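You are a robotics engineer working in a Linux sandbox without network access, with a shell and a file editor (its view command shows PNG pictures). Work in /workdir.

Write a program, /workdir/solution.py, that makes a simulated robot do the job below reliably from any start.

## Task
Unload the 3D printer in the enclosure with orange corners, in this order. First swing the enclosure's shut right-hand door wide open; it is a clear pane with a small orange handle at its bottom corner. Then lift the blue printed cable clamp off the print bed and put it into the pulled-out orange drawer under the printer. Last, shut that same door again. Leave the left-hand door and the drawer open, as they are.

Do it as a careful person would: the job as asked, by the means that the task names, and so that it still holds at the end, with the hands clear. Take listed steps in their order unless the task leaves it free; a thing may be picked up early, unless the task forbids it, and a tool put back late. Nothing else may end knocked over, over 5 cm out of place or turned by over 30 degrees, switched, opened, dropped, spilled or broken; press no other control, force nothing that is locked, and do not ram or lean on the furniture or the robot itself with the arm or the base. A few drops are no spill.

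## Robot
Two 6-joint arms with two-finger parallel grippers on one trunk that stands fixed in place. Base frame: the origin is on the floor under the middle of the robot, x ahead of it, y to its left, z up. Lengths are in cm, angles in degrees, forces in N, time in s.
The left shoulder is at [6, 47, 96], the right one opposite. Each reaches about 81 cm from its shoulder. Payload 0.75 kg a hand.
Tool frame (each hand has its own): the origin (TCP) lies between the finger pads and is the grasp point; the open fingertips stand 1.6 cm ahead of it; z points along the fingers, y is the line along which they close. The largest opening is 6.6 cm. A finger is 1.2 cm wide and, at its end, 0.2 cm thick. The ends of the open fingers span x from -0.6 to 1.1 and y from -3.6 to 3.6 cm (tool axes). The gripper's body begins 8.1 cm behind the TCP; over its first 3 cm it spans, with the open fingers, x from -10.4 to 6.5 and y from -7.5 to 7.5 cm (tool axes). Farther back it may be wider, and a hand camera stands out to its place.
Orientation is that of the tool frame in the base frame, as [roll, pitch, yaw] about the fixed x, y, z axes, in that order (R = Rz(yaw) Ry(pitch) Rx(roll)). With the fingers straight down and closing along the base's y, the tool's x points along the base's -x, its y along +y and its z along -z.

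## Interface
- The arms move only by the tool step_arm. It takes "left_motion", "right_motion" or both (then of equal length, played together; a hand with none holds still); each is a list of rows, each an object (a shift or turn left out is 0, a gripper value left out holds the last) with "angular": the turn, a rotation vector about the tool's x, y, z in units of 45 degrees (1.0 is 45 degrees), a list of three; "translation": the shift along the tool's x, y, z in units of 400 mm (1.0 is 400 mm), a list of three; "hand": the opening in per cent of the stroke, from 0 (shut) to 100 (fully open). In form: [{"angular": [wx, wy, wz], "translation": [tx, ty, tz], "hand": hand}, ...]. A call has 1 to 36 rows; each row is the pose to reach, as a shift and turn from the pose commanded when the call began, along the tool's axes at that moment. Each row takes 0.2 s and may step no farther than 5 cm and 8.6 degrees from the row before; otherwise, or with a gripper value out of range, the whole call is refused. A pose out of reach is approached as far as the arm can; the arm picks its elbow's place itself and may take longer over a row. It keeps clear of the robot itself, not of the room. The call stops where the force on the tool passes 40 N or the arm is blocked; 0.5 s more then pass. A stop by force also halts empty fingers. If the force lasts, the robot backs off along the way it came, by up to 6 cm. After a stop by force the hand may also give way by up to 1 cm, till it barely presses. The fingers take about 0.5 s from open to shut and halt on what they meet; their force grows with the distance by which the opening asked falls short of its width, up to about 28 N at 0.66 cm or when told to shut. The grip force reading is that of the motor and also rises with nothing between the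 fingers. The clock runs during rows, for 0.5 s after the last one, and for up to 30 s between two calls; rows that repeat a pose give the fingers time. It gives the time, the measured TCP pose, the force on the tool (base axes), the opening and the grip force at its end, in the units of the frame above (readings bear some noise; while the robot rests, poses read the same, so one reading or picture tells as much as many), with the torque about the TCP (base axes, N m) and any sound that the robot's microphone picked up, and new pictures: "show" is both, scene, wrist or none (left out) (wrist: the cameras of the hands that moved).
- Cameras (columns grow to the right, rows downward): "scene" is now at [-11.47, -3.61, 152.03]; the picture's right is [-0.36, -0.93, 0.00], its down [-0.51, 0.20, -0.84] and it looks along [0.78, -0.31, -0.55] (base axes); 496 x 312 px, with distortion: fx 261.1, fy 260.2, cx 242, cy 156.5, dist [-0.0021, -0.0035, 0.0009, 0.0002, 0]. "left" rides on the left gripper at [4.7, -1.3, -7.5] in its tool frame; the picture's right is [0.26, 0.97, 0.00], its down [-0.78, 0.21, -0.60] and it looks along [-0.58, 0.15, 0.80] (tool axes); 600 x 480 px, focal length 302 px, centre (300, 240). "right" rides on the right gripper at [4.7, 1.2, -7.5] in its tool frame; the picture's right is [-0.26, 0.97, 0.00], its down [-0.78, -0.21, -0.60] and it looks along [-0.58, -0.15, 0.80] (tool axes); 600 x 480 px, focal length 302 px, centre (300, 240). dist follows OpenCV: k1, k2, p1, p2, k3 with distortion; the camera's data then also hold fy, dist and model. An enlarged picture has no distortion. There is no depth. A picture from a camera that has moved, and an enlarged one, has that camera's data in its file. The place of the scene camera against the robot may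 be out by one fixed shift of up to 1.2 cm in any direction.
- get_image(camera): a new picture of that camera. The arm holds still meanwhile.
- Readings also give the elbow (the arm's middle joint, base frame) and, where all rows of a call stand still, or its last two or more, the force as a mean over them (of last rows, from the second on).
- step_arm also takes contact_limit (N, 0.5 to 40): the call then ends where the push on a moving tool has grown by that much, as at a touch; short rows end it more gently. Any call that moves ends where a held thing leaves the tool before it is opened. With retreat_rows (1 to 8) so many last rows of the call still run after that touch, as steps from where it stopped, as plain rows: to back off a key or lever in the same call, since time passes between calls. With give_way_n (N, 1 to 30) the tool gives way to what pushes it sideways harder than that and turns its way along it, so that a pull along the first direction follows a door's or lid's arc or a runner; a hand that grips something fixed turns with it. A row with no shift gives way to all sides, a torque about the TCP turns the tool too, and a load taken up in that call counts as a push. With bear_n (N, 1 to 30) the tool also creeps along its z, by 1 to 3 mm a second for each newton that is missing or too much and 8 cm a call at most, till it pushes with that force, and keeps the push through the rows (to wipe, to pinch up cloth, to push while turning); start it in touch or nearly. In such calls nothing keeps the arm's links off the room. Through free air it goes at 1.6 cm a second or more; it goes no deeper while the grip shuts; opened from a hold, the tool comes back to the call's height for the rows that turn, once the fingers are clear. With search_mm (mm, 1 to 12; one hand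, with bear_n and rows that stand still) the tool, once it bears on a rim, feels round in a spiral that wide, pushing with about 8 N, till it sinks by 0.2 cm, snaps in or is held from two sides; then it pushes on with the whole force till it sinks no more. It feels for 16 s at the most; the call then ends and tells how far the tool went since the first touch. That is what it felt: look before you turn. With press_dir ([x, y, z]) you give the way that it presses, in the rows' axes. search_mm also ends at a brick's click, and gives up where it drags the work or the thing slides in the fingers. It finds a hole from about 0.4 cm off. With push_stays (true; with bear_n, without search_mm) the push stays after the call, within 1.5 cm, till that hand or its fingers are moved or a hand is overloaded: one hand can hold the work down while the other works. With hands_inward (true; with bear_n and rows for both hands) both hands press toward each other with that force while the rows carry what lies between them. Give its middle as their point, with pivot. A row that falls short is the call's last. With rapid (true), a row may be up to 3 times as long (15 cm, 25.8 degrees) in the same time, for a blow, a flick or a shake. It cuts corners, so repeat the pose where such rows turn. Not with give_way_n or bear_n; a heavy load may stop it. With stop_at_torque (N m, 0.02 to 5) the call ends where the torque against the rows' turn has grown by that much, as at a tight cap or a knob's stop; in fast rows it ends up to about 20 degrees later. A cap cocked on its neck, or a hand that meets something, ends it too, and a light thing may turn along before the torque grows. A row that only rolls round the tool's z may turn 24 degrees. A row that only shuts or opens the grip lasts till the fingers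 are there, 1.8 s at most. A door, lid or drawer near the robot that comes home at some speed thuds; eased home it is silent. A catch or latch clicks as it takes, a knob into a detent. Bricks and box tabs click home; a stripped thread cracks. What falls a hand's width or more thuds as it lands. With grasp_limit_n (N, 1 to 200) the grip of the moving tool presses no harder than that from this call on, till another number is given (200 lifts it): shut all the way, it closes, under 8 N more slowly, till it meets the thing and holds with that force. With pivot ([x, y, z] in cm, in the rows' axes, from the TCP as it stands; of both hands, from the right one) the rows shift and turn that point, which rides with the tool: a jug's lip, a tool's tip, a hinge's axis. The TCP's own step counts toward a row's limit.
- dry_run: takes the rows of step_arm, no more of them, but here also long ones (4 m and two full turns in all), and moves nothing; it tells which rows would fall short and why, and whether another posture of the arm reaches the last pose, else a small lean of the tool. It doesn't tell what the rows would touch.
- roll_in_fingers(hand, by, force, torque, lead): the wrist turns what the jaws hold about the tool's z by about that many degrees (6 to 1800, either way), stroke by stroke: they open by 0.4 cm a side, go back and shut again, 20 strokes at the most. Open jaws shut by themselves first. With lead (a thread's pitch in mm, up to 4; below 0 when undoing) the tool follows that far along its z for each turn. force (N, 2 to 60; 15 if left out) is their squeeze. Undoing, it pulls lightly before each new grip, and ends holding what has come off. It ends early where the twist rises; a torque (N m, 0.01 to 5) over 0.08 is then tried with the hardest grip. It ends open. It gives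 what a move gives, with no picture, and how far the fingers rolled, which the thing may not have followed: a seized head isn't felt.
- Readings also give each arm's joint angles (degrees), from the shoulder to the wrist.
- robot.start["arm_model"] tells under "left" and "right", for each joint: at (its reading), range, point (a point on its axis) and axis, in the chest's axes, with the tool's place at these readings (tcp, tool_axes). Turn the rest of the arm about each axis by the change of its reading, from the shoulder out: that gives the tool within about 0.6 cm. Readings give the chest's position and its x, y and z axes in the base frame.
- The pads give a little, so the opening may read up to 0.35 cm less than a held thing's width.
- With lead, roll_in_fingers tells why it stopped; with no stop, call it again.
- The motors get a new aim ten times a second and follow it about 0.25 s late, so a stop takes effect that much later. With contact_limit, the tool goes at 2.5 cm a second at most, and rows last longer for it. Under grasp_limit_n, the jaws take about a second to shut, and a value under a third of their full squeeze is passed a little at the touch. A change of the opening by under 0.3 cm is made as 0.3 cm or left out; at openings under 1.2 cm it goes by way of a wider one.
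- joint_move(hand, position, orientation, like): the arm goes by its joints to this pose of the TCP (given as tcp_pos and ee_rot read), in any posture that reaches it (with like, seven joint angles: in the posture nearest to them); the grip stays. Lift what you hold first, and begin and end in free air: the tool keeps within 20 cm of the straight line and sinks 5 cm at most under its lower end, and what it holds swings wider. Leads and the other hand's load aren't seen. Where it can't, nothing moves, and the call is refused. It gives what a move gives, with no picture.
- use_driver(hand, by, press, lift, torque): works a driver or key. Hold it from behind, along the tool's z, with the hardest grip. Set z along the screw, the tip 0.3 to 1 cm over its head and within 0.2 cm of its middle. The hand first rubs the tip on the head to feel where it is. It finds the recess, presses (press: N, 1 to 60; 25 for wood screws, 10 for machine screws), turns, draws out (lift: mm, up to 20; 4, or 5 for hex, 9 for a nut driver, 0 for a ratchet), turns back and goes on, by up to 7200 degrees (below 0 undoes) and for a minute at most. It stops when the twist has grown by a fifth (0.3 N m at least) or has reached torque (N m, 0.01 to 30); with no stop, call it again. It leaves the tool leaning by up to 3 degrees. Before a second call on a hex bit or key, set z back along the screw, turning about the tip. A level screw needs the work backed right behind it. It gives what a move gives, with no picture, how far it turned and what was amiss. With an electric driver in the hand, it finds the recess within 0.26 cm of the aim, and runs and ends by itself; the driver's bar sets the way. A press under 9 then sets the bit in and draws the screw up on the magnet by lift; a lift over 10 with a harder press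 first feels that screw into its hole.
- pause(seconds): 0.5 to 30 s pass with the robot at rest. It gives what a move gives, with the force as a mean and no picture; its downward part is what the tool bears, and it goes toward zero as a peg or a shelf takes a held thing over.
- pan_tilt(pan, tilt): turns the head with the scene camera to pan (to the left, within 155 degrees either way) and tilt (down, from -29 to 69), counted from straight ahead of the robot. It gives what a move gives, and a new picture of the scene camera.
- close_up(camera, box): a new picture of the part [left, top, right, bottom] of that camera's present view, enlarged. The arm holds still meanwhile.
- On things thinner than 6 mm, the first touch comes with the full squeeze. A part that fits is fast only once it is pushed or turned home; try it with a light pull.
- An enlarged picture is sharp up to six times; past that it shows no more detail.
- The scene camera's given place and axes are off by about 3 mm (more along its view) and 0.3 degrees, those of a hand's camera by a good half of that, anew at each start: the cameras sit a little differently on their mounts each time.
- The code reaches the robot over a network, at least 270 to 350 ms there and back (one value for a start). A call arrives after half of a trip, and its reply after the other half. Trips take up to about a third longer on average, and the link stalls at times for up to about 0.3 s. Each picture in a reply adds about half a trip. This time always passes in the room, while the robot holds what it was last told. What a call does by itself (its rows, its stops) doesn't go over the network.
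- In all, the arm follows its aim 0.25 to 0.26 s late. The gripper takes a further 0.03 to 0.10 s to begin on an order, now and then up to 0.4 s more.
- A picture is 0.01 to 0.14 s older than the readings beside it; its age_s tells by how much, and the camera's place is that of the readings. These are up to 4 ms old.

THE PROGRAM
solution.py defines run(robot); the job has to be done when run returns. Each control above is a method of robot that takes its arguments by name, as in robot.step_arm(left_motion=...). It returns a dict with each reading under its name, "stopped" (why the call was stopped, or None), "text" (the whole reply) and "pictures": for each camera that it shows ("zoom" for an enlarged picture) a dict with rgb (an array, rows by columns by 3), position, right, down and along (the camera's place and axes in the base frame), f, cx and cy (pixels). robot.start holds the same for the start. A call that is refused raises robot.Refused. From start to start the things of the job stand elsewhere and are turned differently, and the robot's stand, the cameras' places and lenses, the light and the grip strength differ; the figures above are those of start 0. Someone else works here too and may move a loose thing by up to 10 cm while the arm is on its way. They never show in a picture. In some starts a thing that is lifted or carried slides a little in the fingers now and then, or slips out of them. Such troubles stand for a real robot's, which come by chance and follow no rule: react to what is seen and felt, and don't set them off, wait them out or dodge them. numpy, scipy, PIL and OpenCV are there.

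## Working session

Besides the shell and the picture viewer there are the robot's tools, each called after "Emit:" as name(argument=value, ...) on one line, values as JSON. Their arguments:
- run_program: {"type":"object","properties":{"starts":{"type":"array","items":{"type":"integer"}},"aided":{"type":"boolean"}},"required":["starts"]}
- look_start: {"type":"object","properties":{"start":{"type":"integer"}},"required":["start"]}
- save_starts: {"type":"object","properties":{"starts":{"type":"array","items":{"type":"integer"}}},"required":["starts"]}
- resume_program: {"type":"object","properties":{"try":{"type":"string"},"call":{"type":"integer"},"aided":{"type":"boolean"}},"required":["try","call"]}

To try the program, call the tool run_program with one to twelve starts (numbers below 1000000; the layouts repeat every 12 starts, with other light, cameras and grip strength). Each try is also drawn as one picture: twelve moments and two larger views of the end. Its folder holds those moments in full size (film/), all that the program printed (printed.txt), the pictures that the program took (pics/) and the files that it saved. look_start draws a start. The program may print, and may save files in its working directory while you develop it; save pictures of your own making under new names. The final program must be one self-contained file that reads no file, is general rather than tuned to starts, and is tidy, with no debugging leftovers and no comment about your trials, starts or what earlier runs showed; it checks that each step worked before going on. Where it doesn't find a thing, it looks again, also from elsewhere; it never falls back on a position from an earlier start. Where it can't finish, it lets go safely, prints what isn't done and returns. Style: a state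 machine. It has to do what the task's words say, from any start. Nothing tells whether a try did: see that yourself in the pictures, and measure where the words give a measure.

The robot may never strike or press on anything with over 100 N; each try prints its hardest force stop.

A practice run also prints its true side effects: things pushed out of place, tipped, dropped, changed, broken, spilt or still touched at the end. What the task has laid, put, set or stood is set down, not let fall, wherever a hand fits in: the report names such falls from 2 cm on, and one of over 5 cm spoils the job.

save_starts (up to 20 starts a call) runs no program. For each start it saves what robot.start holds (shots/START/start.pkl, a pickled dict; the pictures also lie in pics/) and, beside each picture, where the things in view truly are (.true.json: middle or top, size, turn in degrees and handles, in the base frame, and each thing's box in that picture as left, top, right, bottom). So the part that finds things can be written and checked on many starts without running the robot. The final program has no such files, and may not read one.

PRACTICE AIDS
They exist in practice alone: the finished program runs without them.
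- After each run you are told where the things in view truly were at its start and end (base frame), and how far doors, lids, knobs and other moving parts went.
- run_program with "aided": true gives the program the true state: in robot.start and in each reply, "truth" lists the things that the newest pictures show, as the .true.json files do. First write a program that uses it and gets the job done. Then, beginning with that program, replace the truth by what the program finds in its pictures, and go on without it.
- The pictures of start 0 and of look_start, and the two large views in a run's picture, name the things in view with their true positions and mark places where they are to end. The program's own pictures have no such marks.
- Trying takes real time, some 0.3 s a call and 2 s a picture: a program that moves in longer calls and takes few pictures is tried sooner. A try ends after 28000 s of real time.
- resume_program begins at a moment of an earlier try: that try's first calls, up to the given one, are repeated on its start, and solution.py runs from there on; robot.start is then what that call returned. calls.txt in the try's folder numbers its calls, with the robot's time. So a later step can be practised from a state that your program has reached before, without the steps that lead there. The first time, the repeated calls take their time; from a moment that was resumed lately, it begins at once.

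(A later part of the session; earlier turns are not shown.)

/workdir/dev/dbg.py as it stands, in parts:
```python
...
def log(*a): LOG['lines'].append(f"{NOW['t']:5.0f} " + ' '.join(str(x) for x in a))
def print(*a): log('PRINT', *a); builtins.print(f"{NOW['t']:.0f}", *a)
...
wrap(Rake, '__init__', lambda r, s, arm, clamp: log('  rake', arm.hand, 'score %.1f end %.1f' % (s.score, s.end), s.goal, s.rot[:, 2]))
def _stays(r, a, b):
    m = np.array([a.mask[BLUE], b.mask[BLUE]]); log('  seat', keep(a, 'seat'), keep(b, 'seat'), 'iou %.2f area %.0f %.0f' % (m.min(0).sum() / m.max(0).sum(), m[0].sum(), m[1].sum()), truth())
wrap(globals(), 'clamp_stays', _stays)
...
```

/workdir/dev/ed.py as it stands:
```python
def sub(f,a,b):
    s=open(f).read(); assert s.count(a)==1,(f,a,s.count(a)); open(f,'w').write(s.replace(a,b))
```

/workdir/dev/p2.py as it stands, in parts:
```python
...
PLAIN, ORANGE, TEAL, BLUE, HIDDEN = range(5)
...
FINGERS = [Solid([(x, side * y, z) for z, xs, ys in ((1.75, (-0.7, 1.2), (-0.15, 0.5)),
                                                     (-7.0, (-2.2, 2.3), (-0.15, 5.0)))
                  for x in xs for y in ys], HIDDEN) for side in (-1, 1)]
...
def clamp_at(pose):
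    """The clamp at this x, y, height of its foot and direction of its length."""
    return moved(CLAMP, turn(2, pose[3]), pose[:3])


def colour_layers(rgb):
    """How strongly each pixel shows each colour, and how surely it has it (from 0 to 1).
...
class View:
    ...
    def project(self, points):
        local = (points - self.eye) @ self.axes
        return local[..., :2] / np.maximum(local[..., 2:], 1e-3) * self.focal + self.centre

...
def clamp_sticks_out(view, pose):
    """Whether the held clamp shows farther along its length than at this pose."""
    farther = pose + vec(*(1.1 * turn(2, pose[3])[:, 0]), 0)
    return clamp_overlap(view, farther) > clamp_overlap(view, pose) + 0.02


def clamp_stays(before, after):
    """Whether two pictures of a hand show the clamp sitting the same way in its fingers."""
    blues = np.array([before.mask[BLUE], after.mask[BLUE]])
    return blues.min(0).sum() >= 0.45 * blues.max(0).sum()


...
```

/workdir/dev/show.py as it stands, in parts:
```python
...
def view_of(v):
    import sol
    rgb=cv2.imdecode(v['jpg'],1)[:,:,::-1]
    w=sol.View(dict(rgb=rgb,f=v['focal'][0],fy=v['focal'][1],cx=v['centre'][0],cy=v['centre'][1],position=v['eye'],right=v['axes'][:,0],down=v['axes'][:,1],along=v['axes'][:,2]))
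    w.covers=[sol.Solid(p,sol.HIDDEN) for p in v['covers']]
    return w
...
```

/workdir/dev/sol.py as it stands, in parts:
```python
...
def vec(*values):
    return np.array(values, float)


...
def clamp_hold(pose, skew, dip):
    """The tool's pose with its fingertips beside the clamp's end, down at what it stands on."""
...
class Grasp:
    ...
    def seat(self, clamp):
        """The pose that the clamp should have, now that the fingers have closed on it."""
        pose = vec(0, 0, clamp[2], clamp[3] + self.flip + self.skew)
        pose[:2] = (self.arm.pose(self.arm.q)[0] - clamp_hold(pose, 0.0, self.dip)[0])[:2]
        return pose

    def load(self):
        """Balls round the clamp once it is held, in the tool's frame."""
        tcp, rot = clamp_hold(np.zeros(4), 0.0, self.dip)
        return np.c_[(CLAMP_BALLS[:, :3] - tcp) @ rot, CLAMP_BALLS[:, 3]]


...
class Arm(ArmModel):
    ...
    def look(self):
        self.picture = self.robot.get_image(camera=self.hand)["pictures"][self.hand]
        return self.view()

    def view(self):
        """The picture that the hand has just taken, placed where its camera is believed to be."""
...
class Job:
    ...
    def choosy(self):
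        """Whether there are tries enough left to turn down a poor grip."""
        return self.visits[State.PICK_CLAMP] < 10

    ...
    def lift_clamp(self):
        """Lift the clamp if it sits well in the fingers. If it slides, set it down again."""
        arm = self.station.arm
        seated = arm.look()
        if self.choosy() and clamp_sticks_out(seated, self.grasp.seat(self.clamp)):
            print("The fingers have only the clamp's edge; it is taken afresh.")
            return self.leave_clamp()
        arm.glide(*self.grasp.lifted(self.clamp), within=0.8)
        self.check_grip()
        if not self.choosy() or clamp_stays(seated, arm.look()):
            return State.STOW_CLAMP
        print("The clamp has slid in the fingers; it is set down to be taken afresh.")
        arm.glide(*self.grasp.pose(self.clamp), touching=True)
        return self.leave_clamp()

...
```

```bash
cd /workdir/dev; cat > e51.py <<'E'
from ed import sub
sub('p2.py','''def clamp_stays(before, after):
    """Whether two pictures of a hand show the clamp sitting the same way in its fingers."""
    blues = np.array([before.mask[BLUE], after.mask[BLUE]])
''','''def clamp_stays(before, pose, after):
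    """Whether a hand's later picture shows the clamp where an earlier one had it in its fingers."""
    pixels = before.project(np.concatenate([solid.points for solid in clamp_at(pose)]))
    left, top, right, bottom = np.r_[pixels.min(0) - 15, pixels.max(0) + 15].clip(0).astype(int)
    blues = np.array([view.mask[BLUE, top:bottom, left:right] for view in (before, after)])
''')
sub('p6.py','''        seated = arm.look()
        if self.choosy() and clamp_sticks_out(seated, self.grasp.seat(self.clamp)):
''','''        seated, seat = arm.look(), self.grasp.seat(self.clamp)
        if self.choosy() and clamp_sticks_out(seated, seat):
''')
sub('p6.py','clamp_stays(seated, arm.look())','clamp_stays(seated, seat, arm.look())')
sub('dbg.py','''def _stays(r, a, b):
    m = np.array([a.mask[BLUE], b.mask[BLUE]]);''','''def _stays(r, a, pose, b):
    pixels = a.project(np.concatenate([solid.points for solid in clamp_at(pose)])); l, t, rr, bb = np.r_[pixels.min(0) - 15, pixels.max(0) + 15].clip(0).astype(int)
    m = np.array([a.mask[BLUE], b.mask[BLUE]])[:, t:bb, l:rr];''')
E
PYTHONPATH=. python e51.py; ./build.sh dbg.py; cat > s5.py <<'E'
import sys,glob,pickle,cv2,numpy as np,re,json
from show import view_of
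from sol import *
def iou(a,pose,b):
    pixels = a.project(np.concatenate([solid.points for solid in clamp_at(pose)])); l, t, rr, bb = np.r_[pixels.min(0) - 15, pixels.max(0) + 15].clip(0).astype(int)
    m = np.array([a.mask[BLUE], b.mask[BLUE]])[:, t:bb, l:rr]; return round(float(m.min(0).sum()/m.max(0).sum()),2),(l,t,rr,bb)
for f in sorted(sum((glob.glob(f'../runs/{p}/log.pkl') for p in sys.argv[1:]),[])):
    L=pickle.load(open(f,'rb')); V=L['views']; o=[]
    for i,l in enumerate(L['lines']):
        if ' seat ' not in l: continue
        k=int(l.split('seat')[1].split()[0]); v=V[k]; w=view_of(v)
        A=np.r_[FINGERS[0].points+vec(0,-1.2,0),FINGERS[1].points+vec(0,1.2,0)]; B=np.r_[v['covers'][0],v['covers'][1]]
        R=Rotation.align_vectors(B-B.mean(0),A-A.mean(0))[0].as_matrix(); tcp=B.mean(0)-R@A.mean(0)
        head=np.degrees(np.arctan2(-R[0,1],R[1,1])); dip=np.degrees(np.arcsin(-R[2,2]))
        t0,_=clamp_hold(vec(0,0,6.5,head),0.0,dip); exp=vec(*(tcp-t0)[:2],6.5,head)
        o.append(iou(w,exp,view_of(V[k+1]))[0])
        if '043_start305' in f:
            def pic(p):
                x=view_of(v); x.rgb=cv2.imread(p)[:,:,::-1].copy(); x.tint,x.mask=colour_layers(x.rgb); return x
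            print('  293 slid:',iou(pic('../runs/038_start293/pics/069_left.png'),exp,pic('../runs/039_start293/pics/071_left.png')),'not slid:',iou(pic('../runs/038_start293/pics/069_left.png'),exp,pic('../runs/041_start293/pics/071_left.png')))
    print(f[8:-8],o)
E
python s5.py '043*' '044*'; grep -h "sticks" ../runs/044*/log.txt; for s in 303 293 305 295 211; do echo $s; grep -h " grasp \|grip 0 ->\|grip 3.1\|== LIFT\|== PICK" ../runs/044_start$s/log.txt | grep -v inf | sed -n '2,$p' | cut -c1-100; done
```

```text
043_start294 [0.95]
043_start295 [0.94]
043_start296 [0.94]
043_start297 [0.94]
043_start298 [0.94]
043_start299 [0.95]
043_start300 [0.88]
043_start301 [0.94]
043_start302 [0.8, 0.7]
043_start303 [0.95]
043_start304 [0.83]
  293 slid: (0.12, (np.int64(242), np.int64(130), np.int64(373), np.int64(247))) not slid: (0.78, (np.int64(242), np.int64(130), np.int64(373), np.int64(247)))
043_start305 [0.82]
044_start211 [0.91]
044_start293 [0.8]
044_start295 [0.93]
044_start302 [0.7, 0.74, 0.76, 0.69, 0.74, 0.67, 0.67]
044_start303 [0.96]
044_start305 [0.6]
  235   sticks False 0.70 0.82 0.72 0.62 0.55 43
  200   sticks False 0.34 0.34 0.31 0.29 0.27 42
  262   sticks False 0.59 0.69 0.54 0.43 0.38 42
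  198   sticks False 0.35 0.35 0.33 0.30 0.28 44
  242   sticks False 0.30 0.28 0.24 0.21 0.20 56
  282   sticks False 0.33 0.31 0.28 0.26 0.25 68
  328   sticks False 0.32 0.31 0.29 0.26 0.23 80
  367   sticks False 0.42 0.42 0.38 0.35 0.33 92
  406   sticks False 0.35 0.33 0.30 0.27 0.24 104
  453   sticks False 0.34 0.31 0.28 0.25 0.24 116
  170   sticks False 0.66 0.74 0.62 0.53 0.47 31
  230   sticks False 0.28 0.29 0.27 0.23 0.21 53
303
  105 == PICK_CLAMP  TRUE clamp [ 9.5 15.   7.5] yaw 47 tilt 0 door 125.9
  105   grasp right score 0.8 skew -28 dip 50
  134   grip 0 -> 2.44 
  148 == PICK_CLAMP  TRUE clamp [11.7 14.3  7.5] yaw 8 tilt 0 door 125.9
  148   grasp left score -0.1 skew -28 dip 20
  148   grasp right score 1.5 skew 0 dip 46
  170   grip 0 -> 2.41 
  170 == LIFT_CLAMP  TRUE clamp [11.9 14.4  7.5] yaw 8 tilt 0 door 125.9
293
  101 == PICK_CLAMP  TRUE clamp [ 6.5 26.   7.5] yaw -37 tilt 0 door 126.4
  101   grasp left score 0.3 skew 32 dip 32
  125   grip 0 -> 2.62 
  142 == PICK_CLAMP  TRUE clamp [ 7.6 26.6  7.5] yaw -19 tilt 0 door 126.4
  142   grasp left score 0.6 skew 20 dip 30
  142   grasp right score -0.1 skew 36 dip 20
  166   grip 0 -> 2.42 
  180 == PICK_CLAMP  TRUE clamp [ 7.6 27.1  7.5] yaw -5 tilt 0 door 126.4
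  180   grasp left score 1.0 skew 0 dip 22
  180   grasp right score 0.2 skew 24 dip 20
  200   grip 0 -> 2.38 
  200 == LIFT_CLAMP  TRUE clamp [ 7.6 27.1  7.5] yaw -6 tilt 0 door 126.4
305
  104 == PICK_CLAMP  TRUE clamp [ 6.5 26.   7.5] yaw -37 tilt 0 door 127.4
  104   grasp left score 0.3 skew 32 dip 32
  135 == PICK_CLAMP  TRUE clamp [ 9.9 22.2  7.5] yaw -38 tilt 0 door 127.4
  135   grasp left score -0.0 skew 40 dip 28
  135   grasp right score -0.5 skew 48 dip 20
  158   grip 3.1 -> 3.09 
  173 == PICK_CLAMP  TRUE clamp [10.9 22.9  7.5] yaw -17 tilt 0 door 127.4
  173   grasp left score 0.4 skew 20 dip 24
  173   grasp right score 0.0 skew 32 dip 22
  195   grip 0 -> 2.41 
  210 == PICK_CLAMP  TRUE clamp [11.7 23.6  7.5] yaw -1 tilt 0 door 127.4
  210   grasp left score 0.7 skew 4 dip 20
  210   grasp right score 0.5 skew 16 dip 22
  230   grip 0 -> 2.38 
  230 == LIFT_CLAMP  TRUE clamp [11.8 23.6  7.5] yaw 1 tilt 0 door 127.4
295
  136 == PICK_CLAMP  TRUE clamp [10.8 21.3  7.5] yaw 116 tilt 0 door 125.0
  136   grasp left score 0.3 skew 44 dip 48
  165   grip 3.1 -> 3.14 
  183 == PICK_CLAMP  TRUE clamp [12.4 21.2  7.5] yaw 145 tilt 0 door 125.0
  183   grasp left score 1.1 skew 24 dip 56
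  207   grip 0 -> 2.5 
  227 == PICK_CLAMP  TRUE clamp [14.1 22.1  7.5] yaw 179 tilt 0 door 125.0
  227   grasp left score 1.7 skew 0 dip 52
  262   grip 0 -> 2.37 
  262 == LIFT_CLAMP  TRUE clamp [14.1 22.   7.5] yaw 181 tilt 0 door 125.0
211
  123 == PICK_CLAMP  TRUE clamp [10.8 21.3  7.5] yaw 116 tilt 0 door 126.8
  123   grasp left score 0.3 skew 48 dip 50
  162 == PICK_CLAMP  TRUE clamp [13.2 14.4  7.5] yaw 115 tilt 0 door 126.8
  162   grasp left score 0.6 skew 32 dip 48
  190   grip 0 -> 2.4 
  210 == PICK_CLAMP  TRUE clamp [14.6 14.2  7.5] yaw 148 tilt 0 door 126.8
  210   grasp left score 1.5 skew 0 dip 44
  235   grip 0 -> 2.4 
  235 == LIFT_CLAMP  TRUE clamp [14.5 14.   7.5] yaw 151 tilt 0 door 126.8
```

Emit:
run_program(starts=[306,307,308,309,310,311,312,313,314,315,316,317])

```text
start 306: the program ran to its end; ended at 236 s after 85 calls; force stops 2, the hardest at 40 N; side effects: none; picture: runs/045_start306/film.png
truly, at the start (base frame, cm): orange enclosure right door middle [49.4, -3.9, 114.6], turned to 0.0 degrees (shut 0.0, open 130.0); blue cable clamp middle [60.0, 3.2, 100.5], turned -66.0 degrees; orange tool drawer middle [45.3, -2.4, 84.0], slid to 13.0 (shut 0.0, open 16.0); orange enclosure left door middle [39.1, 32.4, 114.6], turned to 105.0 degrees (shut 0.0, open 130.0); orange enclosure power button middle [49.0, 32.7, 97.9], slid to -0.0 (shut 0.0, open 0.3); black enclosure left door middle [44.3, -46.1, 123.0], turned to 99.0 degrees (shut 0.0, open 130.0); hex key middle [41.0, -2.2, 83.3], turned -86.0 degrees; black enclosure power button middle [53.6, -45.0, 102.6], slid to -0.0 (shut 0.0, open 0.3); stubby screwdriver middle [47.5, -2.2, 84.7], turned -95.0 degrees; pink nozzle label middle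 [56.4, -42.4, 136.6], turned -90.0 degrees; orange enclosure printer dial middle [52.7, 13.4, 96.9], turned to -50.0 degrees (shut -50.0, open 50.0)
truly, at the end (base frame, cm): orange enclosure right door middle [49.4, -3.9, 114.6], turned to 0.0 degrees (shut 0.0, open 130.0); blue cable clamp middle [43.0, 0.3, 84.0], turned -26.0 degrees; orange tool drawer middle [45.3, -2.4, 84.0], slid to 12.99 (shut 0.0, open 16.0); orange enclosure left door middle [39.1, 32.4, 114.6], turned to 105.0 degrees (shut 0.0, open 130.0); black enclosure left door middle [44.3, -46.1, 123.0], turned to 99.0 degrees (shut 0.0, open 130.0); orange enclosure power button middle [49.0, 32.7, 97.9], slid to -0.0 (shut 0.0, open 0.3); black enclosure power button middle [53.6, -45.0, 102.6], slid to -0.0 (shut 0.0, open 0.3); black enclosure printer dial middle [56.9, -64.8, 101.4], turned to -50.0 degrees (shut -50.0, open 50.0); pink nozzle label middle [56.4, -42.4, 136.6], turned -90.0 degrees
truly, parts that move: orange enclosure right door turns from 0 (shut) to 130 (open) degrees: 0 at the start, 0 to 127.2 on the way, 0 at the end; orange tool drawer slides from 0 (shut) to 160 (open) mm: 130 at the start, 129.9 to 130 on the way, 129.9 at the end; orange enclosure left door turns from 0 (shut) to 130 (open) degrees: 105 at the start, 105 to 105 on the way, 105 at the end; orange enclosure power button slides from 0 (shut) to 3 (open) mm: -0 at the start, -0 to -0 on the way, -0 at the end; black enclosure left door turns from 0 (shut) to 130 (open) degrees: 99 at the start, 99 to 99 on the way, 99 at the end; black enclosure power button slides from 0 (shut) to 3 (open) mm: -0 at the start, -0 to -0 on the way, -0 at the end; orange enclosure printer dial turns from -50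 (shut) to 50 (open) degrees: -50 at the start, -50 to -50 on the way, -50 at the end; black enclosure printer dial turns from -50 (shut) to 50 (open) degrees: -50 at the start, -50 to -50 on the way, -50 at the end
235 Done: the clamp is in the drawer and the door is shut.

start 307: the program ran to its end; ended at 416 s after 130 calls; force stops 0; side effects: none; picture: runs/045_start307/film.png
truly, at the start (base frame, cm): orange enclosure right door middle [49.4, 1.1, 114.6], turned to 0.0 degrees (shut 0.0, open 130.0); blue cable clamp middle [60.2, 11.7, 100.5], turned 26.0 degrees; orange tool drawer middle [45.3, 2.6, 84.0], slid to 13.0 (shut 0.0, open 16.0); orange enclosure left door middle [39.1, 37.4, 114.6], turned to 105.0 degrees (shut 0.0, open 130.0); orange enclosure printer dial middle [52.7, 18.4, 96.9], turned to -50.0 degrees (shut -50.0, open 50.0); orange enclosure power button middle [49.0, 37.7, 97.9], slid to -0.0 (shut 0.0, open 0.3); hex key middle [41.0, 2.8, 83.3], turned -86.0 degrees; black enclosure left door middle [44.3, -41.1, 123.0], turned to 99.0 degrees (shut 0.0, open 130.0); stubby screwdriver middle [47.5, 2.8, 84.7], turned -95.0 degrees; textured steel sheet middle [65.2, 9.9, 99.5], turned -90.0 degrees; orange enclosure print bed middle [66.0, 9.9, 98.9], slid to -15.0 (shut -15.0, open 5.0); orange nozzle drawer middle [58.3, 20.5, 84.0], slid to 0.0 (shut 0.0, open 16.0)
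truly, at the end (base frame, cm): orange enclosure right door middle [49.4, 1.1, 114.6], turned to -0.0 degrees (shut 0.0, open 130.0); blue cable clamp middle [42.6, 2.4, 84.0], turned 16.0 degrees; orange tool drawer middle [45.1, 2.6, 84.0], slid to 13.23 (shut 0.0, open 16.0); orange enclosure left door middle [39.1, 37.4, 114.6], turned to 105.0 degrees (shut 0.0, open 130.0); black enclosure left door middle [44.3, -41.1, 123.0], turned to 99.0 degrees (shut 0.0, open 130.0); orange enclosure power button middle [49.0, 37.7, 97.9], slid to -0.0 (shut 0.0, open 0.3); black enclosure power button middle [53.6, -40.0, 102.6], slid to -0.0 (shut 0.0, open 0.3); black enclosure printer dial middle [56.8, -59.8, 101.4], turned to -50.0 degrees (shut -50.0, open 50.0); pink nozzle label middle [56.4, -37.4, 136.6], turned -90.0 degrees
truly, parts that move: orange enclosure right door turns from 0 (shut) to 130 (open) degrees: 0 at the start, 0 to 125.8 on the way, -0 at the end; orange tool drawer slides from 0 (shut) to 160 (open) mm: 130 at the start, 130 to 132.3 on the way, 132.3 at the end; orange enclosure left door turns from 0 (shut) to 130 (open) degrees: 105 at the start, 105 to 105 on the way, 105 at the end; orange enclosure printer dial turns from -50 (shut) to 50 (open) degrees: -50 at the start, -50 to -50 on the way, -50 at the end; orange enclosure power button slides from 0 (shut) to 3 (open) mm: -0 at the start, -0 to -0 on the way, -0 at the end; black enclosure left door turns from 0 (shut) to 130 (open) degrees: 99 at the start, 99 to 99 on the way, 99 at the end; orange enclosure print bed slides from -150 (shut) to 50 (open) mm: -150 at the start, -150 to -150 on the way, -150 at the end; orange nozzle drawer slides from 0 (shut) to 160 (open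) mm: 0 at the start, 0 to 0 on the way, 0 at the end
149 Setback in PICK_CLAMP: the clamp is no longer where it was
415 Done: the clamp is in the drawer and the door is shut.

start 308: the program ran to its end; ended at 321 s after 109 calls; force stops 0; side effects: none; picture: runs/045_start308/film.png
truly, at the start (base frame, cm): orange enclosure right door middle [44.4, -13.9, 114.6], turned to 0.0 degrees (shut 0.0, open 130.0); blue cable clamp middle [58.7, -0.5, 100.5], turned 58.0 degrees; orange tool drawer middle [40.3, -12.4, 84.0], slid to 13.0 (shut 0.0, open 16.0); orange enclosure left door middle [34.1, 22.4, 114.6], turned to 105.0 degrees (shut 0.0, open 130.0); black enclosure left door middle [39.3, -56.1, 123.0], turned to 99.0 degrees (shut 0.0, open 130.0); black enclosure power button middle [48.6, -55.0, 102.6], slid to -0.0 (shut 0.0, open 0.3); orange enclosure power button middle [44.0, 22.7, 97.9], slid to -0.0 (shut 0.0, open 0.3); pink nozzle label middle [51.4, -52.4, 136.6], turned -90.0 degrees; hex key middle [36.0, -12.2, 83.3], turned -86.0 degrees; stubby screwdriver middle [42.5, -12.2, 84.7], turned -95.0 degrees; filament feed tube middle [70.3, -20.2, 129.8]; yellow pliers middle [60.0, -51.4, 92.1], turned -90.0 degrees; textured steel sheet middle [60.2, -5.1, 99.5], turned -90.0 degrees; orange enclosure print bed middle [61.0, -5.1, 98.9], slid to -15.0 (shut -15.0, open 5.0); orange enclosure printer dial middle [47.7, 3.4, 96.9], turned to -50.0 degrees (shut -50.0, open 50.0); orange enclosure print head middle [70.8, -12.8, 125.2], slid to 7.8 (shut -11.0, open 11.0)
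truly, at the end (base frame, cm): orange enclosure right door middle [44.4, -13.9, 114.6], turned to -0.0 degrees (shut 0.0, open 130.0); blue cable clamp middle [38.4, -12.4, 84.0], turned 19.0 degrees; orange tool drawer middle [40.3, -12.4, 84.0], slid to 13.0 (shut 0.0, open 16.0); black enclosure left door middle [39.3, -56.1, 123.0], turned to 99.0 degrees (shut 0.0, open 130.0); orange enclosure left door middle [34.1, 22.4, 114.6], turned to 105.0 degrees (shut 0.0, open 130.0); black enclosure power button middle [48.6, -55.0, 102.6], slid to -0.0 (shut 0.0, open 0.3); orange enclosure power button middle [44.0, 22.7, 97.9], slid to -0.0 (shut 0.0, open 0.3); print spatula middle [52.3, -51.1, 85.2], turned -90.0 degrees; yellow pliers middle [60.0, -51.4, 92.1], turned -90.0 degrees
truly, parts that move: orange enclosure right door turns from 0 (shut) to 130 (open) degrees: 0 at the start, 0 to 130 on the way, -0 at the end; orange tool drawer slides from 0 (shut) to 160 (open) mm: 130 at the start, 130 to 130 on the way, 130 at the end; orange enclosure left door turns from 0 (shut) to 130 (open) degrees: 105 at the start, 105 to 105 on the way, 105 at the end; black enclosure left door turns from 0 (shut) to 130 (open) degrees: 99 at the start, 99 to 99 on the way, 99 at the end; black enclosure power button slides from 0 (shut) to 3 (open) mm: -0 at the start, -0 to -0 on the way, -0 at the end; orange enclosure power button slides from 0 (shut) to 3 (open) mm: -0 at the start, -0 to -0 on the way, -0 at the end; orange enclosure print bed slides from -150 (shut) to 50 (open) mm: -150 at the start, -150 to -149.8 on the way, -149.8 at the end; orange enclosure printer dial turns from -50 (shut) to 50 (open) degrees: -50 at the start, -50 to -50 on the way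, -50 at the end
320 Done: the clamp is in the drawer and the door is shut.

start 309: the program ran to its end; ended at 269 s after 100 calls; force stops 4, the hardest at 40 N; side effects: none; picture: runs/045_start309/film.png
truly, at the start (base frame, cm): orange enclosure right door middle [44.4, 16.1, 114.6], turned to 0.0 degrees (shut 0.0, open 130.0); blue cable clamp middle [58.8, 21.7, 100.5], turned -77.0 degrees; orange tool drawer middle [40.3, 17.6, 84.0], slid to 13.0 (shut 0.0, open 16.0); black enclosure left door middle [39.3, -26.1, 123.0], turned to 99.0 degrees (shut 0.0, open 130.0); orange enclosure left door middle [34.1, 52.4, 114.6], turned to 105.0 degrees (shut 0.0, open 130.0); black enclosure right door middle [49.0, -62.0, 123.0], turned to 0.0 degrees (shut 0.0, open 130.0); black enclosure printer dial middle [51.9, -44.8, 101.4], turned to -50.0 degrees (shut -50.0, open 50.0); orange enclosure printer dial middle [47.7, 33.4, 96.9], turned to -50.0 degrees (shut -50.0, open 50.0); black enclosure printer stop key middle [51.3, -57.0, 100.3], slid to -0.0 (shut 0.0, open 0.2); black enclosure printer start key middle [52.8, -57.0, 101.9], slid to -0.0 (shut 0.0, open 0.2); orange enclosure printer start key middle [48.6, 21.2, 97.4], slid to -0.0 (shut 0.0, open 0.2); orange enclosure printer stop key middle [47.1, 21.2, 95.8], slid to -0.0 (shut 0.0, open 0.2); black enclosure power button middle [48.6, -25.0, 102.6], slid to -0.0 (shut 0.0, open 0.3); orange enclosure power button middle [44.0, 52.7, 97.9], slid to -0.0 (shut 0.0, open 0.3); textured steel sheet middle [60.2, 24.9, 99.5], turned -90.0 degrees; orange enclosure print bed middle [61.0, 24.9, 98.9], slid to -15.0 (shut -15.0, open 5.0)
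truly, at the end (base frame, cm): orange enclosure right door middle [44.4, 16.1, 114.6], turned to 0.0 degrees (shut 0.0, open 130.0); blue cable clamp middle [38.3, 21.0, 84.0], turned -27.0 degrees; orange tool drawer middle [40.3, 17.6, 84.0], slid to 13.0 (shut 0.0, open 16.0); orange enclosure left door middle [34.1, 52.4, 114.6], turned to 105.0 degrees (shut 0.0, open 130.0); orange enclosure power button middle [44.0, 52.7, 97.9], slid to -0.0 (shut 0.0, open 0.3); black enclosure left door middle [39.3, -26.1, 123.0], turned to 99.0 degrees (shut 0.0, open 130.0); black enclosure printer dial middle [51.9, -44.8, 101.4], turned to -50.0 degrees (shut -50.0, open 50.0); orange enclosure printer dial middle [47.7, 33.4, 96.9], turned to -50.0 degrees (shut -50.0, open 50.0); black enclosure right door middle [49.0, -62.0, 123.0], turned to 0.0 degrees (shut 0.0, open 130.0); black enclosure printer stop key middle [51.3, -57.0, 100.3], slid to -0.0 (shut 0.0, open 0.2); black enclosure printer start key middle [52.8, -57.0, 101.9], slid to -0.0 (shut 0.0, open 0.2); black enclosure power button middle [48.6, -25.0, 102.6], slid to -0.0 (shut 0.0, open 0.3); hex key middle [36.0, 17.8, 83.3], turned -86.0 degrees; stubby screwdriver middle [42.5, 17.8, 84.7], turned -95.0 degrees; orange nozzle drawer middle [53.3, 35.5, 84.0], slid to 0.0 (shut 0.0, open 16.0)
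truly, parts that move: orange enclosure right door turns from 0 (shut) to 130 (open) degrees: 0 at the start, 0 to 129.2 on the way, 0 at the end; orange tool drawer slides from 0 (shut) to 160 (open) mm: 130 at the start, 130 to 130 on the way, 130 at the end; black enclosure left door turns from 0 (shut) to 130 (open) degrees: 99 at the start, 99 to 99 on the way, 99 at the end; orange enclosure left door turns from 0 (shut) to 130 (open) degrees: 105 at the start, 105 to 105 on the way, 105 at the end; black enclosure right door turns from 0 (shut) to 130 (open) degrees: 0 at the start, 0 to 0 on the way, 0 at the end; black enclosure printer dial turns from -50 (shut) to 50 (open) degrees: -50 at the start, -50 to -50 on the way, -50 at the end; orange enclosure printer dial turns from -50 (shut) to 50 (open) degrees: -50 at the start, -50 to -50 on the way, -50 at the end; black enclosure printer stop key slides from 0 (shut) to 2 (open) mm: -0 at the start, -0 to -0 on the way, -0 at the end
124 Setback in PICK_CLAMP: the clamp is no longer where it was
269 Done: the clamp is in the drawer and the door is shut.

start 310: the program ran to its end; ended at 237 s after 87 calls; force stops 0; side effects: none; picture: runs/045_start310/film.png
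truly, at the start (base frame, cm): orange enclosure right door middle [44.4, 16.1, 114.6], turned to 0.0 degrees (shut 0.0, open 130.0); blue cable clamp middle [55.4, 23.9, 100.5], turned 64.0 degrees; orange tool drawer middle [40.3, 17.6, 84.0], slid to 13.0 (shut 0.0, open 16.0); orange enclosure left door middle [34.1, 52.4, 114.6], turned to 105.0 degrees (shut 0.0, open 130.0); black enclosure left door middle [39.3, -26.1, 123.0], turned to 99.0 degrees (shut 0.0, open 130.0); black enclosure right door middle [49.0, -62.0, 123.0], turned to 0.0 degrees (shut 0.0, open 130.0); black enclosure printer dial middle [51.9, -44.8, 101.4], turned to -50.0 degrees (shut -50.0, open 50.0); orange enclosure printer dial middle [47.7, 33.4, 96.9], turned to -50.0 degrees (shut -50.0, open 50.0); black enclosure printer stop key middle [51.3, -57.0, 100.3], slid to -0.0 (shut 0.0, open 0.2); black enclosure printer start key middle [52.8, -57.0, 101.9], slid to -0.0 (shut 0.0, open 0.2); orange enclosure printer start key middle [48.6, 21.2, 97.4], slid to -0.0 (shut 0.0, open 0.2); orange enclosure printer stop key middle [47.1, 21.2, 95.8], slid to -0.0 (shut 0.0, open 0.2); black enclosure power button middle [48.6, -25.0, 102.6], slid to -0.0 (shut 0.0, open 0.3); orange enclosure power button middle [44.0, 52.7, 97.9], slid to -0.0 (shut 0.0, open 0.3); hex key middle [36.0, 17.8, 83.3], turned -86.0 degrees; textured steel sheet middle [60.2, 24.9, 99.5], turned -90.0 degrees
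truly, at the end (base frame, cm): orange enclosure right door middle [44.4, 16.1, 114.6], turned to 0.0 degrees (shut 0.0, open 130.0); blue cable clamp middle [38.6, 20.9, 84.0], turned 154.0 degrees; orange tool drawer middle [40.3, 17.6, 84.0], slid to 13.0 (shut 0.0, open 16.0); orange enclosure left door middle [34.1, 52.4, 114.6], turned to 105.0 degrees (shut 0.0, open 130.0); orange enclosure power button middle [44.0, 52.7, 97.9], slid to -0.0 (shut 0.0, open 0.3); black enclosure left door middle [39.3, -26.1, 123.0], turned to 99.0 degrees (shut 0.0, open 130.0); black enclosure printer dial middle [51.9, -44.8, 101.4], turned to -50.0 degrees (shut -50.0, open 50.0); black enclosure right door middle [49.0, -62.0, 123.0], turned to 0.0 degrees (shut 0.0, open 130.0); orange enclosure printer dial middle [47.7, 33.4, 96.9], turned to -50.0 degrees (shut -50.0, open 50.0); black enclosure printer stop key middle [51.3, -57.0, 100.3], slid to -0.0 (shut 0.0, open 0.2); black enclosure printer start key middle [52.8, -57.0, 101.9], slid to -0.0 (shut 0.0, open 0.2); black enclosure power button middle [48.6, -25.0, 102.6], slid to -0.0 (shut 0.0, open 0.3); hex key middle [36.0, 17.8, 83.3], turned -86.0 degrees
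truly, parts that move: orange enclosure right door turns from 0 (shut) to 130 (open) degrees: 0 at the start, 0 to 130 on the way, 0 at the end; orange tool drawer slides from 0 (shut) to 160 (open) mm: 130 at the start, 130 to 130 on the way, 130 at the end; orange enclosure left door turns from 0 (shut) to 130 (open) degrees: 105 at the start, 105 to 105 on the way, 105 at the end; black enclosure left door turns from 0 (shut) to 130 (open) degrees: 99 at the start, 99 to 99 on the way, 99 at the end; black enclosure right door turns from 0 (shut) to 130 (open) degrees: 0 at the start, 0 to 0 on the way, 0 at the end; black enclosure printer dial turns from -50 (shut) to 50 (open) degrees: -50 at the start, -50 to -50 on the way, -50 at the end; orange enclosure printer dial turns from -50 (shut) to 50 (open) degrees: -50 at the start, -50 to -50 on the way, -50 at the end; black enclosure printer stop key slides from 0 (shut) to 2 (open) mm: -0 at the start, -0 to -0 on the way, -0 at the end
236 Done: the clamp is in the drawer and the door is shut.

start 311: the program ran to its end; ended at 255 s after 86 calls; force stops 0; side effects: none; picture: runs/045_start311/film.png
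truly, at the start (base frame, cm): orange enclosure right door middle [44.4, -13.9, 114.6], turned to 0.0 degrees (shut 0.0, open 130.0); blue cable clamp middle [58.7, -2.8, 100.5], turned -90.0 degrees; orange tool drawer middle [40.3, -12.4, 84.0], slid to 13.0 (shut 0.0, open 16.0); orange enclosure left door middle [34.1, 22.4, 114.6], turned to 105.0 degrees (shut 0.0, open 130.0); black enclosure left door middle [39.3, -56.1, 123.0], turned to 99.0 degrees (shut 0.0, open 130.0); orange enclosure power button middle [44.0, 22.7, 97.9], slid to -0.0 (shut 0.0, open 0.3); black enclosure power button middle [48.6, -55.0, 102.6], slid to -0.0 (shut 0.0, open 0.3); pink nozzle label middle [51.4, -52.4, 136.6], turned -90.0 degrees; hex key middle [36.0, -12.2, 83.3], turned -86.0 degrees; stubby screwdriver middle [42.5, -12.2, 84.7], turned -95.0 degrees; filament feed tube middle [70.3, -20.2, 129.8]; orange enclosure printer dial middle [47.7, 3.4, 96.9], turned to -50.0 degrees (shut -50.0, open 50.0); textured steel sheet middle [60.2, -5.1, 99.5], turned -90.0 degrees; orange enclosure print bed middle [61.0, -5.1, 98.9], slid to -15.0 (shut -15.0, open 5.0); orange enclosure print head middle [70.8, -12.8, 125.2], slid to 7.8 (shut -11.0, open 11.0)
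truly, at the end (base frame, cm): orange enclosure right door middle [44.4, -13.9, 114.6], turned to 0.0 degrees (shut 0.0, open 130.0); blue cable clamp middle [38.2, -12.3, 84.0], turned -163.0 degrees; orange tool drawer middle [40.3, -12.4, 84.0], slid to 13.02 (shut 0.0, open 16.0); black enclosure left door middle [39.3, -56.1, 123.0], turned to 99.0 degrees (shut 0.0, open 130.0); orange enclosure left door middle [34.1, 22.4, 114.6], turned to 105.0 degrees (shut 0.0, open 130.0); black enclosure power button middle [48.6, -55.0, 102.6], slid to -0.0 (shut 0.0, open 0.3); orange enclosure power button middle [44.0, 22.7, 97.9], slid to -0.0 (shut 0.0, open 0.3); black enclosure printer dial middle [51.8, -74.8, 101.4], turned to -50.0 degrees (shut -50.0, open 50.0); print spatula middle [52.3, -51.1, 85.2], turned -90.0 degrees
truly, parts that move: orange enclosure right door turns from 0 (shut) to 130 (open) degrees: 0 at the start, 0 to 129.9 on the way, 0 at the end; orange tool drawer slides from 0 (shut) to 160 (open) mm: 130 at the start, 130 to 130.2 on the way, 130.2 at the end; orange enclosure left door turns from 0 (shut) to 130 (open) degrees: 105 at the start, 105 to 105 on the way, 105 at the end; black enclosure left door turns from 0 (shut) to 130 (open) degrees: 99 at the start, 99 to 99 on the way, 99 at the end; orange enclosure power button slides from 0 (shut) to 3 (open) mm: -0 at the start, -0 to -0 on the way, -0 at the end; black enclosure power button slides from 0 (shut) to 3 (open) mm: -0 at the start, -0 to -0 on the way, -0 at the end; orange enclosure printer dial turns from -50 (shut) to 50 (open) degrees: -50 at the start, -50 to -50 on the way, -50 at the end; orange enclosure print bed slides from -150 (shut) to 50 (open)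 mm: -150 at the start, -150 to -150 on the way, -150 at the end
254 Done: the clamp is in the drawer and the door is shut.

start 312: the program ran to its end; ended at 262 s after 93 calls; force stops 2, the hardest at 40 N; side effects: none; picture: runs/045_start312/film.png
truly, at the start (base frame, cm): orange enclosure right door middle [54.4, -8.9, 114.6], turned to 0.0 degrees (shut 0.0, open 130.0); blue cable clamp middle [63.0, 4.1, 100.5], turned -105.0 degrees; orange tool drawer middle [50.3, -7.4, 84.0], slid to 13.0 (shut 0.0, open 16.0); orange enclosure left door middle [44.1, 27.4, 114.6], turned to 105.0 degrees (shut 0.0, open 130.0); orange enclosure printer dial middle [57.7, 8.4, 96.9], turned to -50.0 degrees (shut -50.0, open 50.0); orange enclosure printer stop key middle [57.1, -3.8, 95.8], slid to -0.0 (shut 0.0, open 0.2); orange enclosure printer start key middle [58.6, -3.8, 97.4], slid to -0.0 (shut 0.0, open 0.2); hex key middle [46.0, -7.2, 83.3], turned -86.0 degrees; black enclosure left door middle [49.3, -51.1, 123.0], turned to 99.0 degrees (shut 0.0, open 130.0); orange enclosure power button middle [54.0, 27.7, 97.9], slid to -0.0 (shut 0.0, open 0.3); stubby screwdriver middle [52.5, -7.2, 84.7], turned -95.0 degrees; black enclosure power button middle [58.6, -50.0, 102.6], slid to -0.0 (shut 0.0, open 0.3)
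truly, at the end (base frame, cm): orange enclosure right door middle [54.4, -8.9, 114.6], turned to 0.0 degrees (shut 0.0, open 130.0); blue cable clamp middle [47.7, -7.0, 84.0], turned -166.0 degrees; orange tool drawer middle [50.0, -7.4, 84.0], slid to 13.31 (shut 0.0, open 16.0); black enclosure left door middle [49.3, -51.1, 123.0], turned to 99.0 degrees (shut 0.0, open 130.0); orange enclosure left door middle [44.1, 27.4, 114.6], turned to 105.0 degrees (shut 0.0, open 130.0); black enclosure power button middle [58.6, -50.0, 102.6], slid to -0.0 (shut 0.0, open 0.3); orange enclosure power button middle [54.0, 27.7, 97.9], slid to -0.0 (shut 0.0, open 0.3)
truly, parts that move: orange enclosure right door turns from 0 (shut) to 130 (open) degrees: 0 at the start, 0 to 130 on the way, 0 at the end; orange tool drawer slides from 0 (shut) to 160 (open) mm: 130 at the start, 130 to 133.1 on the way, 133.1 at the end; orange enclosure left door turns from 0 (shut) to 130 (open) degrees: 105 at the start, 105 to 105 on the way, 105 at the end; orange enclosure printer dial turns from -50 (shut) to 50 (open) degrees: -50 at the start, -50 to -50 on the way, -50 at the end; orange enclosure printer stop key slides from 0 (shut) to 2 (open) mm: -0 at the start, -0 to -0 on the way, -0 at the end; orange enclosure printer start key slides from 0 (shut) to 2 (open) mm: -0 at the start, -0 to -0 on the way, -0 at the end; black enclosure left door turns from 0 (shut) to 130 (open) degrees: 99 at the start, 99 to 99 on the way, 99 at the end; orange enclosure power button slides from 0 (shut) to 3 (open) mm: -0 at the start, -0 to -0 on the way, -0 at the end
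181 Setback in SWING_BACK: the right arm stopped in row 3 (right hand): the held thing left the tool; the commanded pose is now the measured one
262 Done: the clamp is in the drawer and the door is shut.

start 313: the program ran to its end; ended at 232 s after 85 calls; force stops 0; side effects: none; picture: runs/045_start313/film.png
truly, at the start (base frame, cm): orange enclosure right door middle [49.4, 21.1, 114.6], turned to 0.0 degrees (shut 0.0, open 130.0); blue cable clamp middle [63.2, 23.1, 100.5], turned -140.0 degrees; orange tool drawer middle [45.3, 22.6, 84.0], slid to 13.0 (shut 0.0, open 16.0); black enclosure right door middle [54.0, -57.0, 123.0], turned to 0.0 degrees (shut 0.0, open 130.0); orange enclosure left door middle [39.1, 57.4, 114.6], turned to 105.0 degrees (shut 0.0, open 130.0); black enclosure left door middle [44.3, -21.1, 123.0], turned to 99.0 degrees (shut 0.0, open 130.0); black enclosure printer stop key middle [56.3, -52.0, 100.3], slid to -0.0 (shut 0.0, open 0.2); black enclosure printer dial middle [56.9, -39.8, 101.4], turned to -50.0 degrees (shut -50.0, open 50.0); black enclosure printer start key middle [57.8, -52.0, 101.9], slid to -0.0 (shut 0.0, open 0.2); orange enclosure printer dial middle [52.7, 38.4, 96.9], turned to -50.0 degrees (shut -50.0, open 50.0); orange enclosure printer stop key middle [52.1, 26.2, 95.8], slid to -0.0 (shut 0.0, open 0.2); orange enclosure printer start key middle [53.6, 26.2, 97.4], slid to -0.0 (shut 0.0, open 0.2); hex key middle [41.0, 22.8, 83.3], turned -86.0 degrees; black enclosure power button middle [53.6, -20.0, 102.6], slid to -0.0 (shut 0.0, open 0.3); orange enclosure power button middle [49.0, 57.7, 97.9], slid to -0.0 (shut 0.0, open 0.3); stubby screwdriver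 middle [47.5, 22.8, 84.7], turned -95.0 degrees
truly, at the end (base frame, cm): orange enclosure right door middle [49.4, 21.1, 114.6], turned to 0.0 degrees (shut 0.0, open 130.0); blue cable clamp middle [43.7, 23.9, 84.0], turned -161.0 degrees; orange tool drawer middle [45.4, 22.6, 84.0], slid to 12.88 (shut 0.0, open 16.0); orange enclosure left door middle [39.1, 57.4, 114.6], turned to 105.0 degrees (shut 0.0, open 130.0); orange enclosure power button middle [49.0, 57.7, 97.9], slid to -0.0 (shut 0.0, open 0.3); black enclosure left door middle [44.3, -21.1, 123.0], turned to 99.0 degrees (shut 0.0, open 130.0); black enclosure right door middle [54.0, -57.0, 123.0], turned to 0.0 degrees (shut 0.0, open 130.0); orange enclosure printer dial middle [52.7, 38.4, 96.9], turned to -50.0 degrees (shut -50.0, open 50.0); black enclosure printer stop key middle [56.3, -52.0, 100.3], slid to -0.0 (shut 0.0, open 0.2); black enclosure printer dial middle [56.9, -39.8, 101.4], turned to -50.0 degrees (shut -50.0, open 50.0); black enclosure printer start key middle [57.8, -52.0, 101.9], slid to -0.0 (shut 0.0, open 0.2); hex key middle [41.1, 22.8, 83.3], turned -86.0 degrees; black enclosure power button middle [53.6, -20.0, 102.6], slid to -0.0 (shut 0.0, open 0.3)
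truly, parts that move: orange enclosure right door turns from 0 (shut) to 130 (open) degrees: 0 at the start, 0 to 127.9 on the way, 0 at the end; orange tool drawer slides from 0 (shut) to 160 (open) mm: 130 at the start, 128.8 to 130 on the way, 128.8 at the end; black enclosure right door turns from 0 (shut) to 130 (open) degrees: 0 at the start, 0 to 0 on the way, 0 at the end; orange enclosure left door turns from 0 (shut) to 130 (open) degrees: 105 at the start, 105 to 105 on the way, 105 at the end; black enclosure left door turns from 0 (shut) to 130 (open) degrees: 99 at the start, 99 to 99 on the way, 99 at the end; black enclosure printer stop key slides from 0 (shut) to 2 (open) mm: -0 at the start, -0 to -0 on the way, -0 at the end; black enclosure printer dial turns from -50 (shut) to 50 (open) degrees: -50 at the start, -50 to -50 on the way, -50 at the end; black enclosure printer start key slides from 0 (shut) to 2 (open) mm: -0 at the start, -0 to -0 on the way, -0 at the end
232 Done: the clamp is in the drawer and the door is shut.

start 314: the program ran to its end; ended at 152 s after 69 calls; force stops 0; side effects: none; picture: runs/045_start314/film.png
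truly, at the start (base frame, cm): orange enclosure right door middle [49.4, -8.9, 114.6], turned to 0.0 degrees (shut 0.0, open 130.0); blue cable clamp middle [58.0, 8.4, 100.5], turned -108.0 degrees; orange tool drawer middle [45.3, -7.4, 84.0], slid to 13.0 (shut 0.0, open 16.0); orange enclosure left door middle [39.1, 27.4, 114.6], turned to 105.0 degrees (shut 0.0, open 130.0); orange enclosure power button middle [49.0, 27.7, 97.9], slid to -0.0 (shut 0.0, open 0.3); black enclosure left door middle [44.3, -51.1, 123.0], turned to 99.0 degrees (shut 0.0, open 130.0); hex key middle [41.0, -7.2, 83.3], turned -86.0 degrees; stubby screwdriver middle [47.5, -7.2, 84.7], turned -95.0 degrees; orange enclosure printer dial middle [52.7, 8.4, 96.9], turned to -50.0 degrees (shut -50.0, open 50.0); black enclosure power button middle [53.6, -50.0, 102.6], slid to -0.0 (shut 0.0, open 0.3); pink nozzle label middle [56.4, -47.4, 136.6], turned -90.0 degrees; textured steel sheet middle [65.2, -0.1, 99.5], turned -90.0 degrees; orange enclosure print bed middle [66.0, -0.1, 98.9], slid to -15.0 (shut -15.0, open 5.0)
truly, at the end (base frame, cm): orange enclosure right door middle [41.0, -26.2, 114.6], turned to 127.8 degrees (shut 0.0, open 130.0); blue cable clamp middle [66.1, 8.7, 100.5], turned -106.0 degrees; orange tool drawer middle [45.3, -7.4, 84.0], slid to 13.0 (shut 0.0, open 16.0); black enclosure left door middle [44.3, -51.1, 123.0], turned to 99.0 degrees (shut 0.0, open 130.0); orange enclosure left door middle [39.1, 27.4, 114.6], turned to 105.0 degrees (shut 0.0, open 130.0); black enclosure power button middle [53.6, -50.0, 102.6], slid to -0.0 (shut 0.0, open 0.3); orange enclosure power button middle [49.0, 27.7, 97.9], slid to -0.0 (shut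 0.0, open 0.3); pink nozzle label middle [56.4, -47.4, 136.6], turned -90.0 degrees; black enclosure printer dial middle [56.8, -69.8, 101.4], turned to -50.0 degrees (shut -50.0, open 50.0)
truly, parts that move: orange enclosure right door turns from 0 (shut) to 130 (open) degrees: 0 at the start, 0 to 127.8 on the way, 127.8 at the end; orange tool drawer slides from 0 (shut) to 160 (open) mm: 130 at the start, 130 to 130 on the way, 130 at the end; orange enclosure left door turns from 0 (shut) to 130 (open) degrees: 105 at the start, 105 to 105 on the way, 105 at the end; orange enclosure power button slides from 0 (shut) to 3 (open) mm: -0 at the start, -0 to -0 on the way, -0 at the end; black enclosure left door turns from 0 (shut) to 130 (open) degrees: 99 at the start, 99 to 99 on the way, 99 at the end; orange enclosure printer dial turns from -50 (shut) to 50 (open) degrees: -50 at the start, -50 to -50 on the way, -50 at the end; black enclosure power button slides from 0 (shut) to 3 (open) mm: -0 at the start, -0 to -0 on the way, -0 at the end; orange enclosure print bed slides from -150 (shut) to 50 (open) mm: -150 at the start, -150 to -150 on the way, -150 at the end
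122 Setback in PICK_CLAMP: the clamp is no longer where it was
135 Setback in RAKE_CLAMP: neither hand can get at the clamp
135 Setback in RAKE_CLAMP: neither hand can get at the clamp
135 Setback in RAKE_CLAMP: neither hand can get at the clamp
135 Setback in RAKE_CLAMP: neither hand can get at the clamp
135 Not done: stowing the clamp, shutting the door

start 315: the program ran to its end; ended at 276 s after 98 calls; force stops 0; side effects: none; picture: runs/045_start315/film.png
truly, at the start (base frame, cm): orange enclosure right door middle [49.4, -8.9, 114.6], turned to 0.0 degrees (shut 0.0, open 130.0); blue cable clamp middle [58.9, -4.6, 100.5], turned -43.0 degrees; orange tool drawer middle [45.3, -7.4, 84.0], slid to 13.0 (shut 0.0, open 16.0); orange enclosure left door middle [39.1, 27.4, 114.6], turned to 105.0 degrees (shut 0.0, open 130.0); orange enclosure power button middle [49.0, 27.7, 97.9], slid to -0.0 (shut 0.0, open 0.3); black enclosure left door middle [44.3, -51.1, 123.0], turned to 99.0 degrees (shut 0.0, open 130.0); hex key middle [41.0, -7.2, 83.3], turned -86.0 degrees; stubby screwdriver middle [47.5, -7.2, 84.7], turned -95.0 degrees; black enclosure power button middle [53.6, -50.0, 102.6], slid to -0.0 (shut 0.0, open 0.3); orange enclosure printer dial middle [52.7, 8.4, 96.9], turned to -50.0 degrees (shut -50.0, open 50.0); pink nozzle label middle [56.4, -47.4, 136.6], turned -90.0 degrees
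truly, at the end (base frame, cm): orange enclosure right door middle [49.4, -8.9, 114.6], turned to 0.0 degrees (shut 0.0, open 130.0); blue cable clamp middle [43.7, -3.9, 84.0], turned -25.0 degrees; orange tool drawer middle [45.3, -7.4, 84.0], slid to 13.0 (shut 0.0, open 16.0); orange enclosure left door middle [39.1, 27.4, 114.6], turned to 105.0 degrees (shut 0.0, open 130.0); black enclosure left door middle [44.3, -51.1, 123.0], turned to 99.0 degrees (shut 0.0, open 130.0); black enclosure power button middle [53.6, -50.0, 102.6], slid to -0.0 (shut 0.0, open 0.3); orange enclosure power button middle [49.0, 27.7, 97.9], slid to -0.0 (shut 0.0, open 0.3); pink nozzle label middle [56.4, -47.4, 136.6], turned -90.0 degrees; black enclosure printer dial middle [56.8, -69.8, 101.4], turned to -50.0 degrees (shut -50.0, open 50.0)
truly, parts that move: orange enclosure right door turns from 0 (shut) to 130 (open) degrees: 0 at the start, 0 to 127 on the way, 0 at the end; orange tool drawer slides from 0 (shut) to 160 (open) mm: 130 at the start, 130 to 130 on the way, 130 at the end; orange enclosure left door turns from 0 (shut) to 130 (open) degrees: 105 at the start, 105 to 105 on the way, 105 at the end; orange enclosure power button slides from 0 (shut) to 3 (open) mm: -0 at the start, -0 to -0 on the way, -0 at the end; black enclosure left door turns from 0 (shut) to 130 (open) degrees: 99 at the start, 99 to 99 on the way, 99 at the end; black enclosure power button slides from 0 (shut) to 3 (open) mm: -0 at the start, -0 to -0 on the way, -0 at the end; orange enclosure printer dial turns from -50 (shut) to 50 (open) degrees: -50 at the start, -50 to -50 on the way, -50 at the end; black enclosure printer dial turns from -50 (shut) to 50 (open) degrees: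 -50 at the start, -50 to -50 on the way, -50 at the end
275 Done: the clamp is in the drawer and the door is shut.

start 316: the program ran to its end; ended at 236 s after 86 calls; force stops 0; side effects: none; picture: runs/045_start316/film.png
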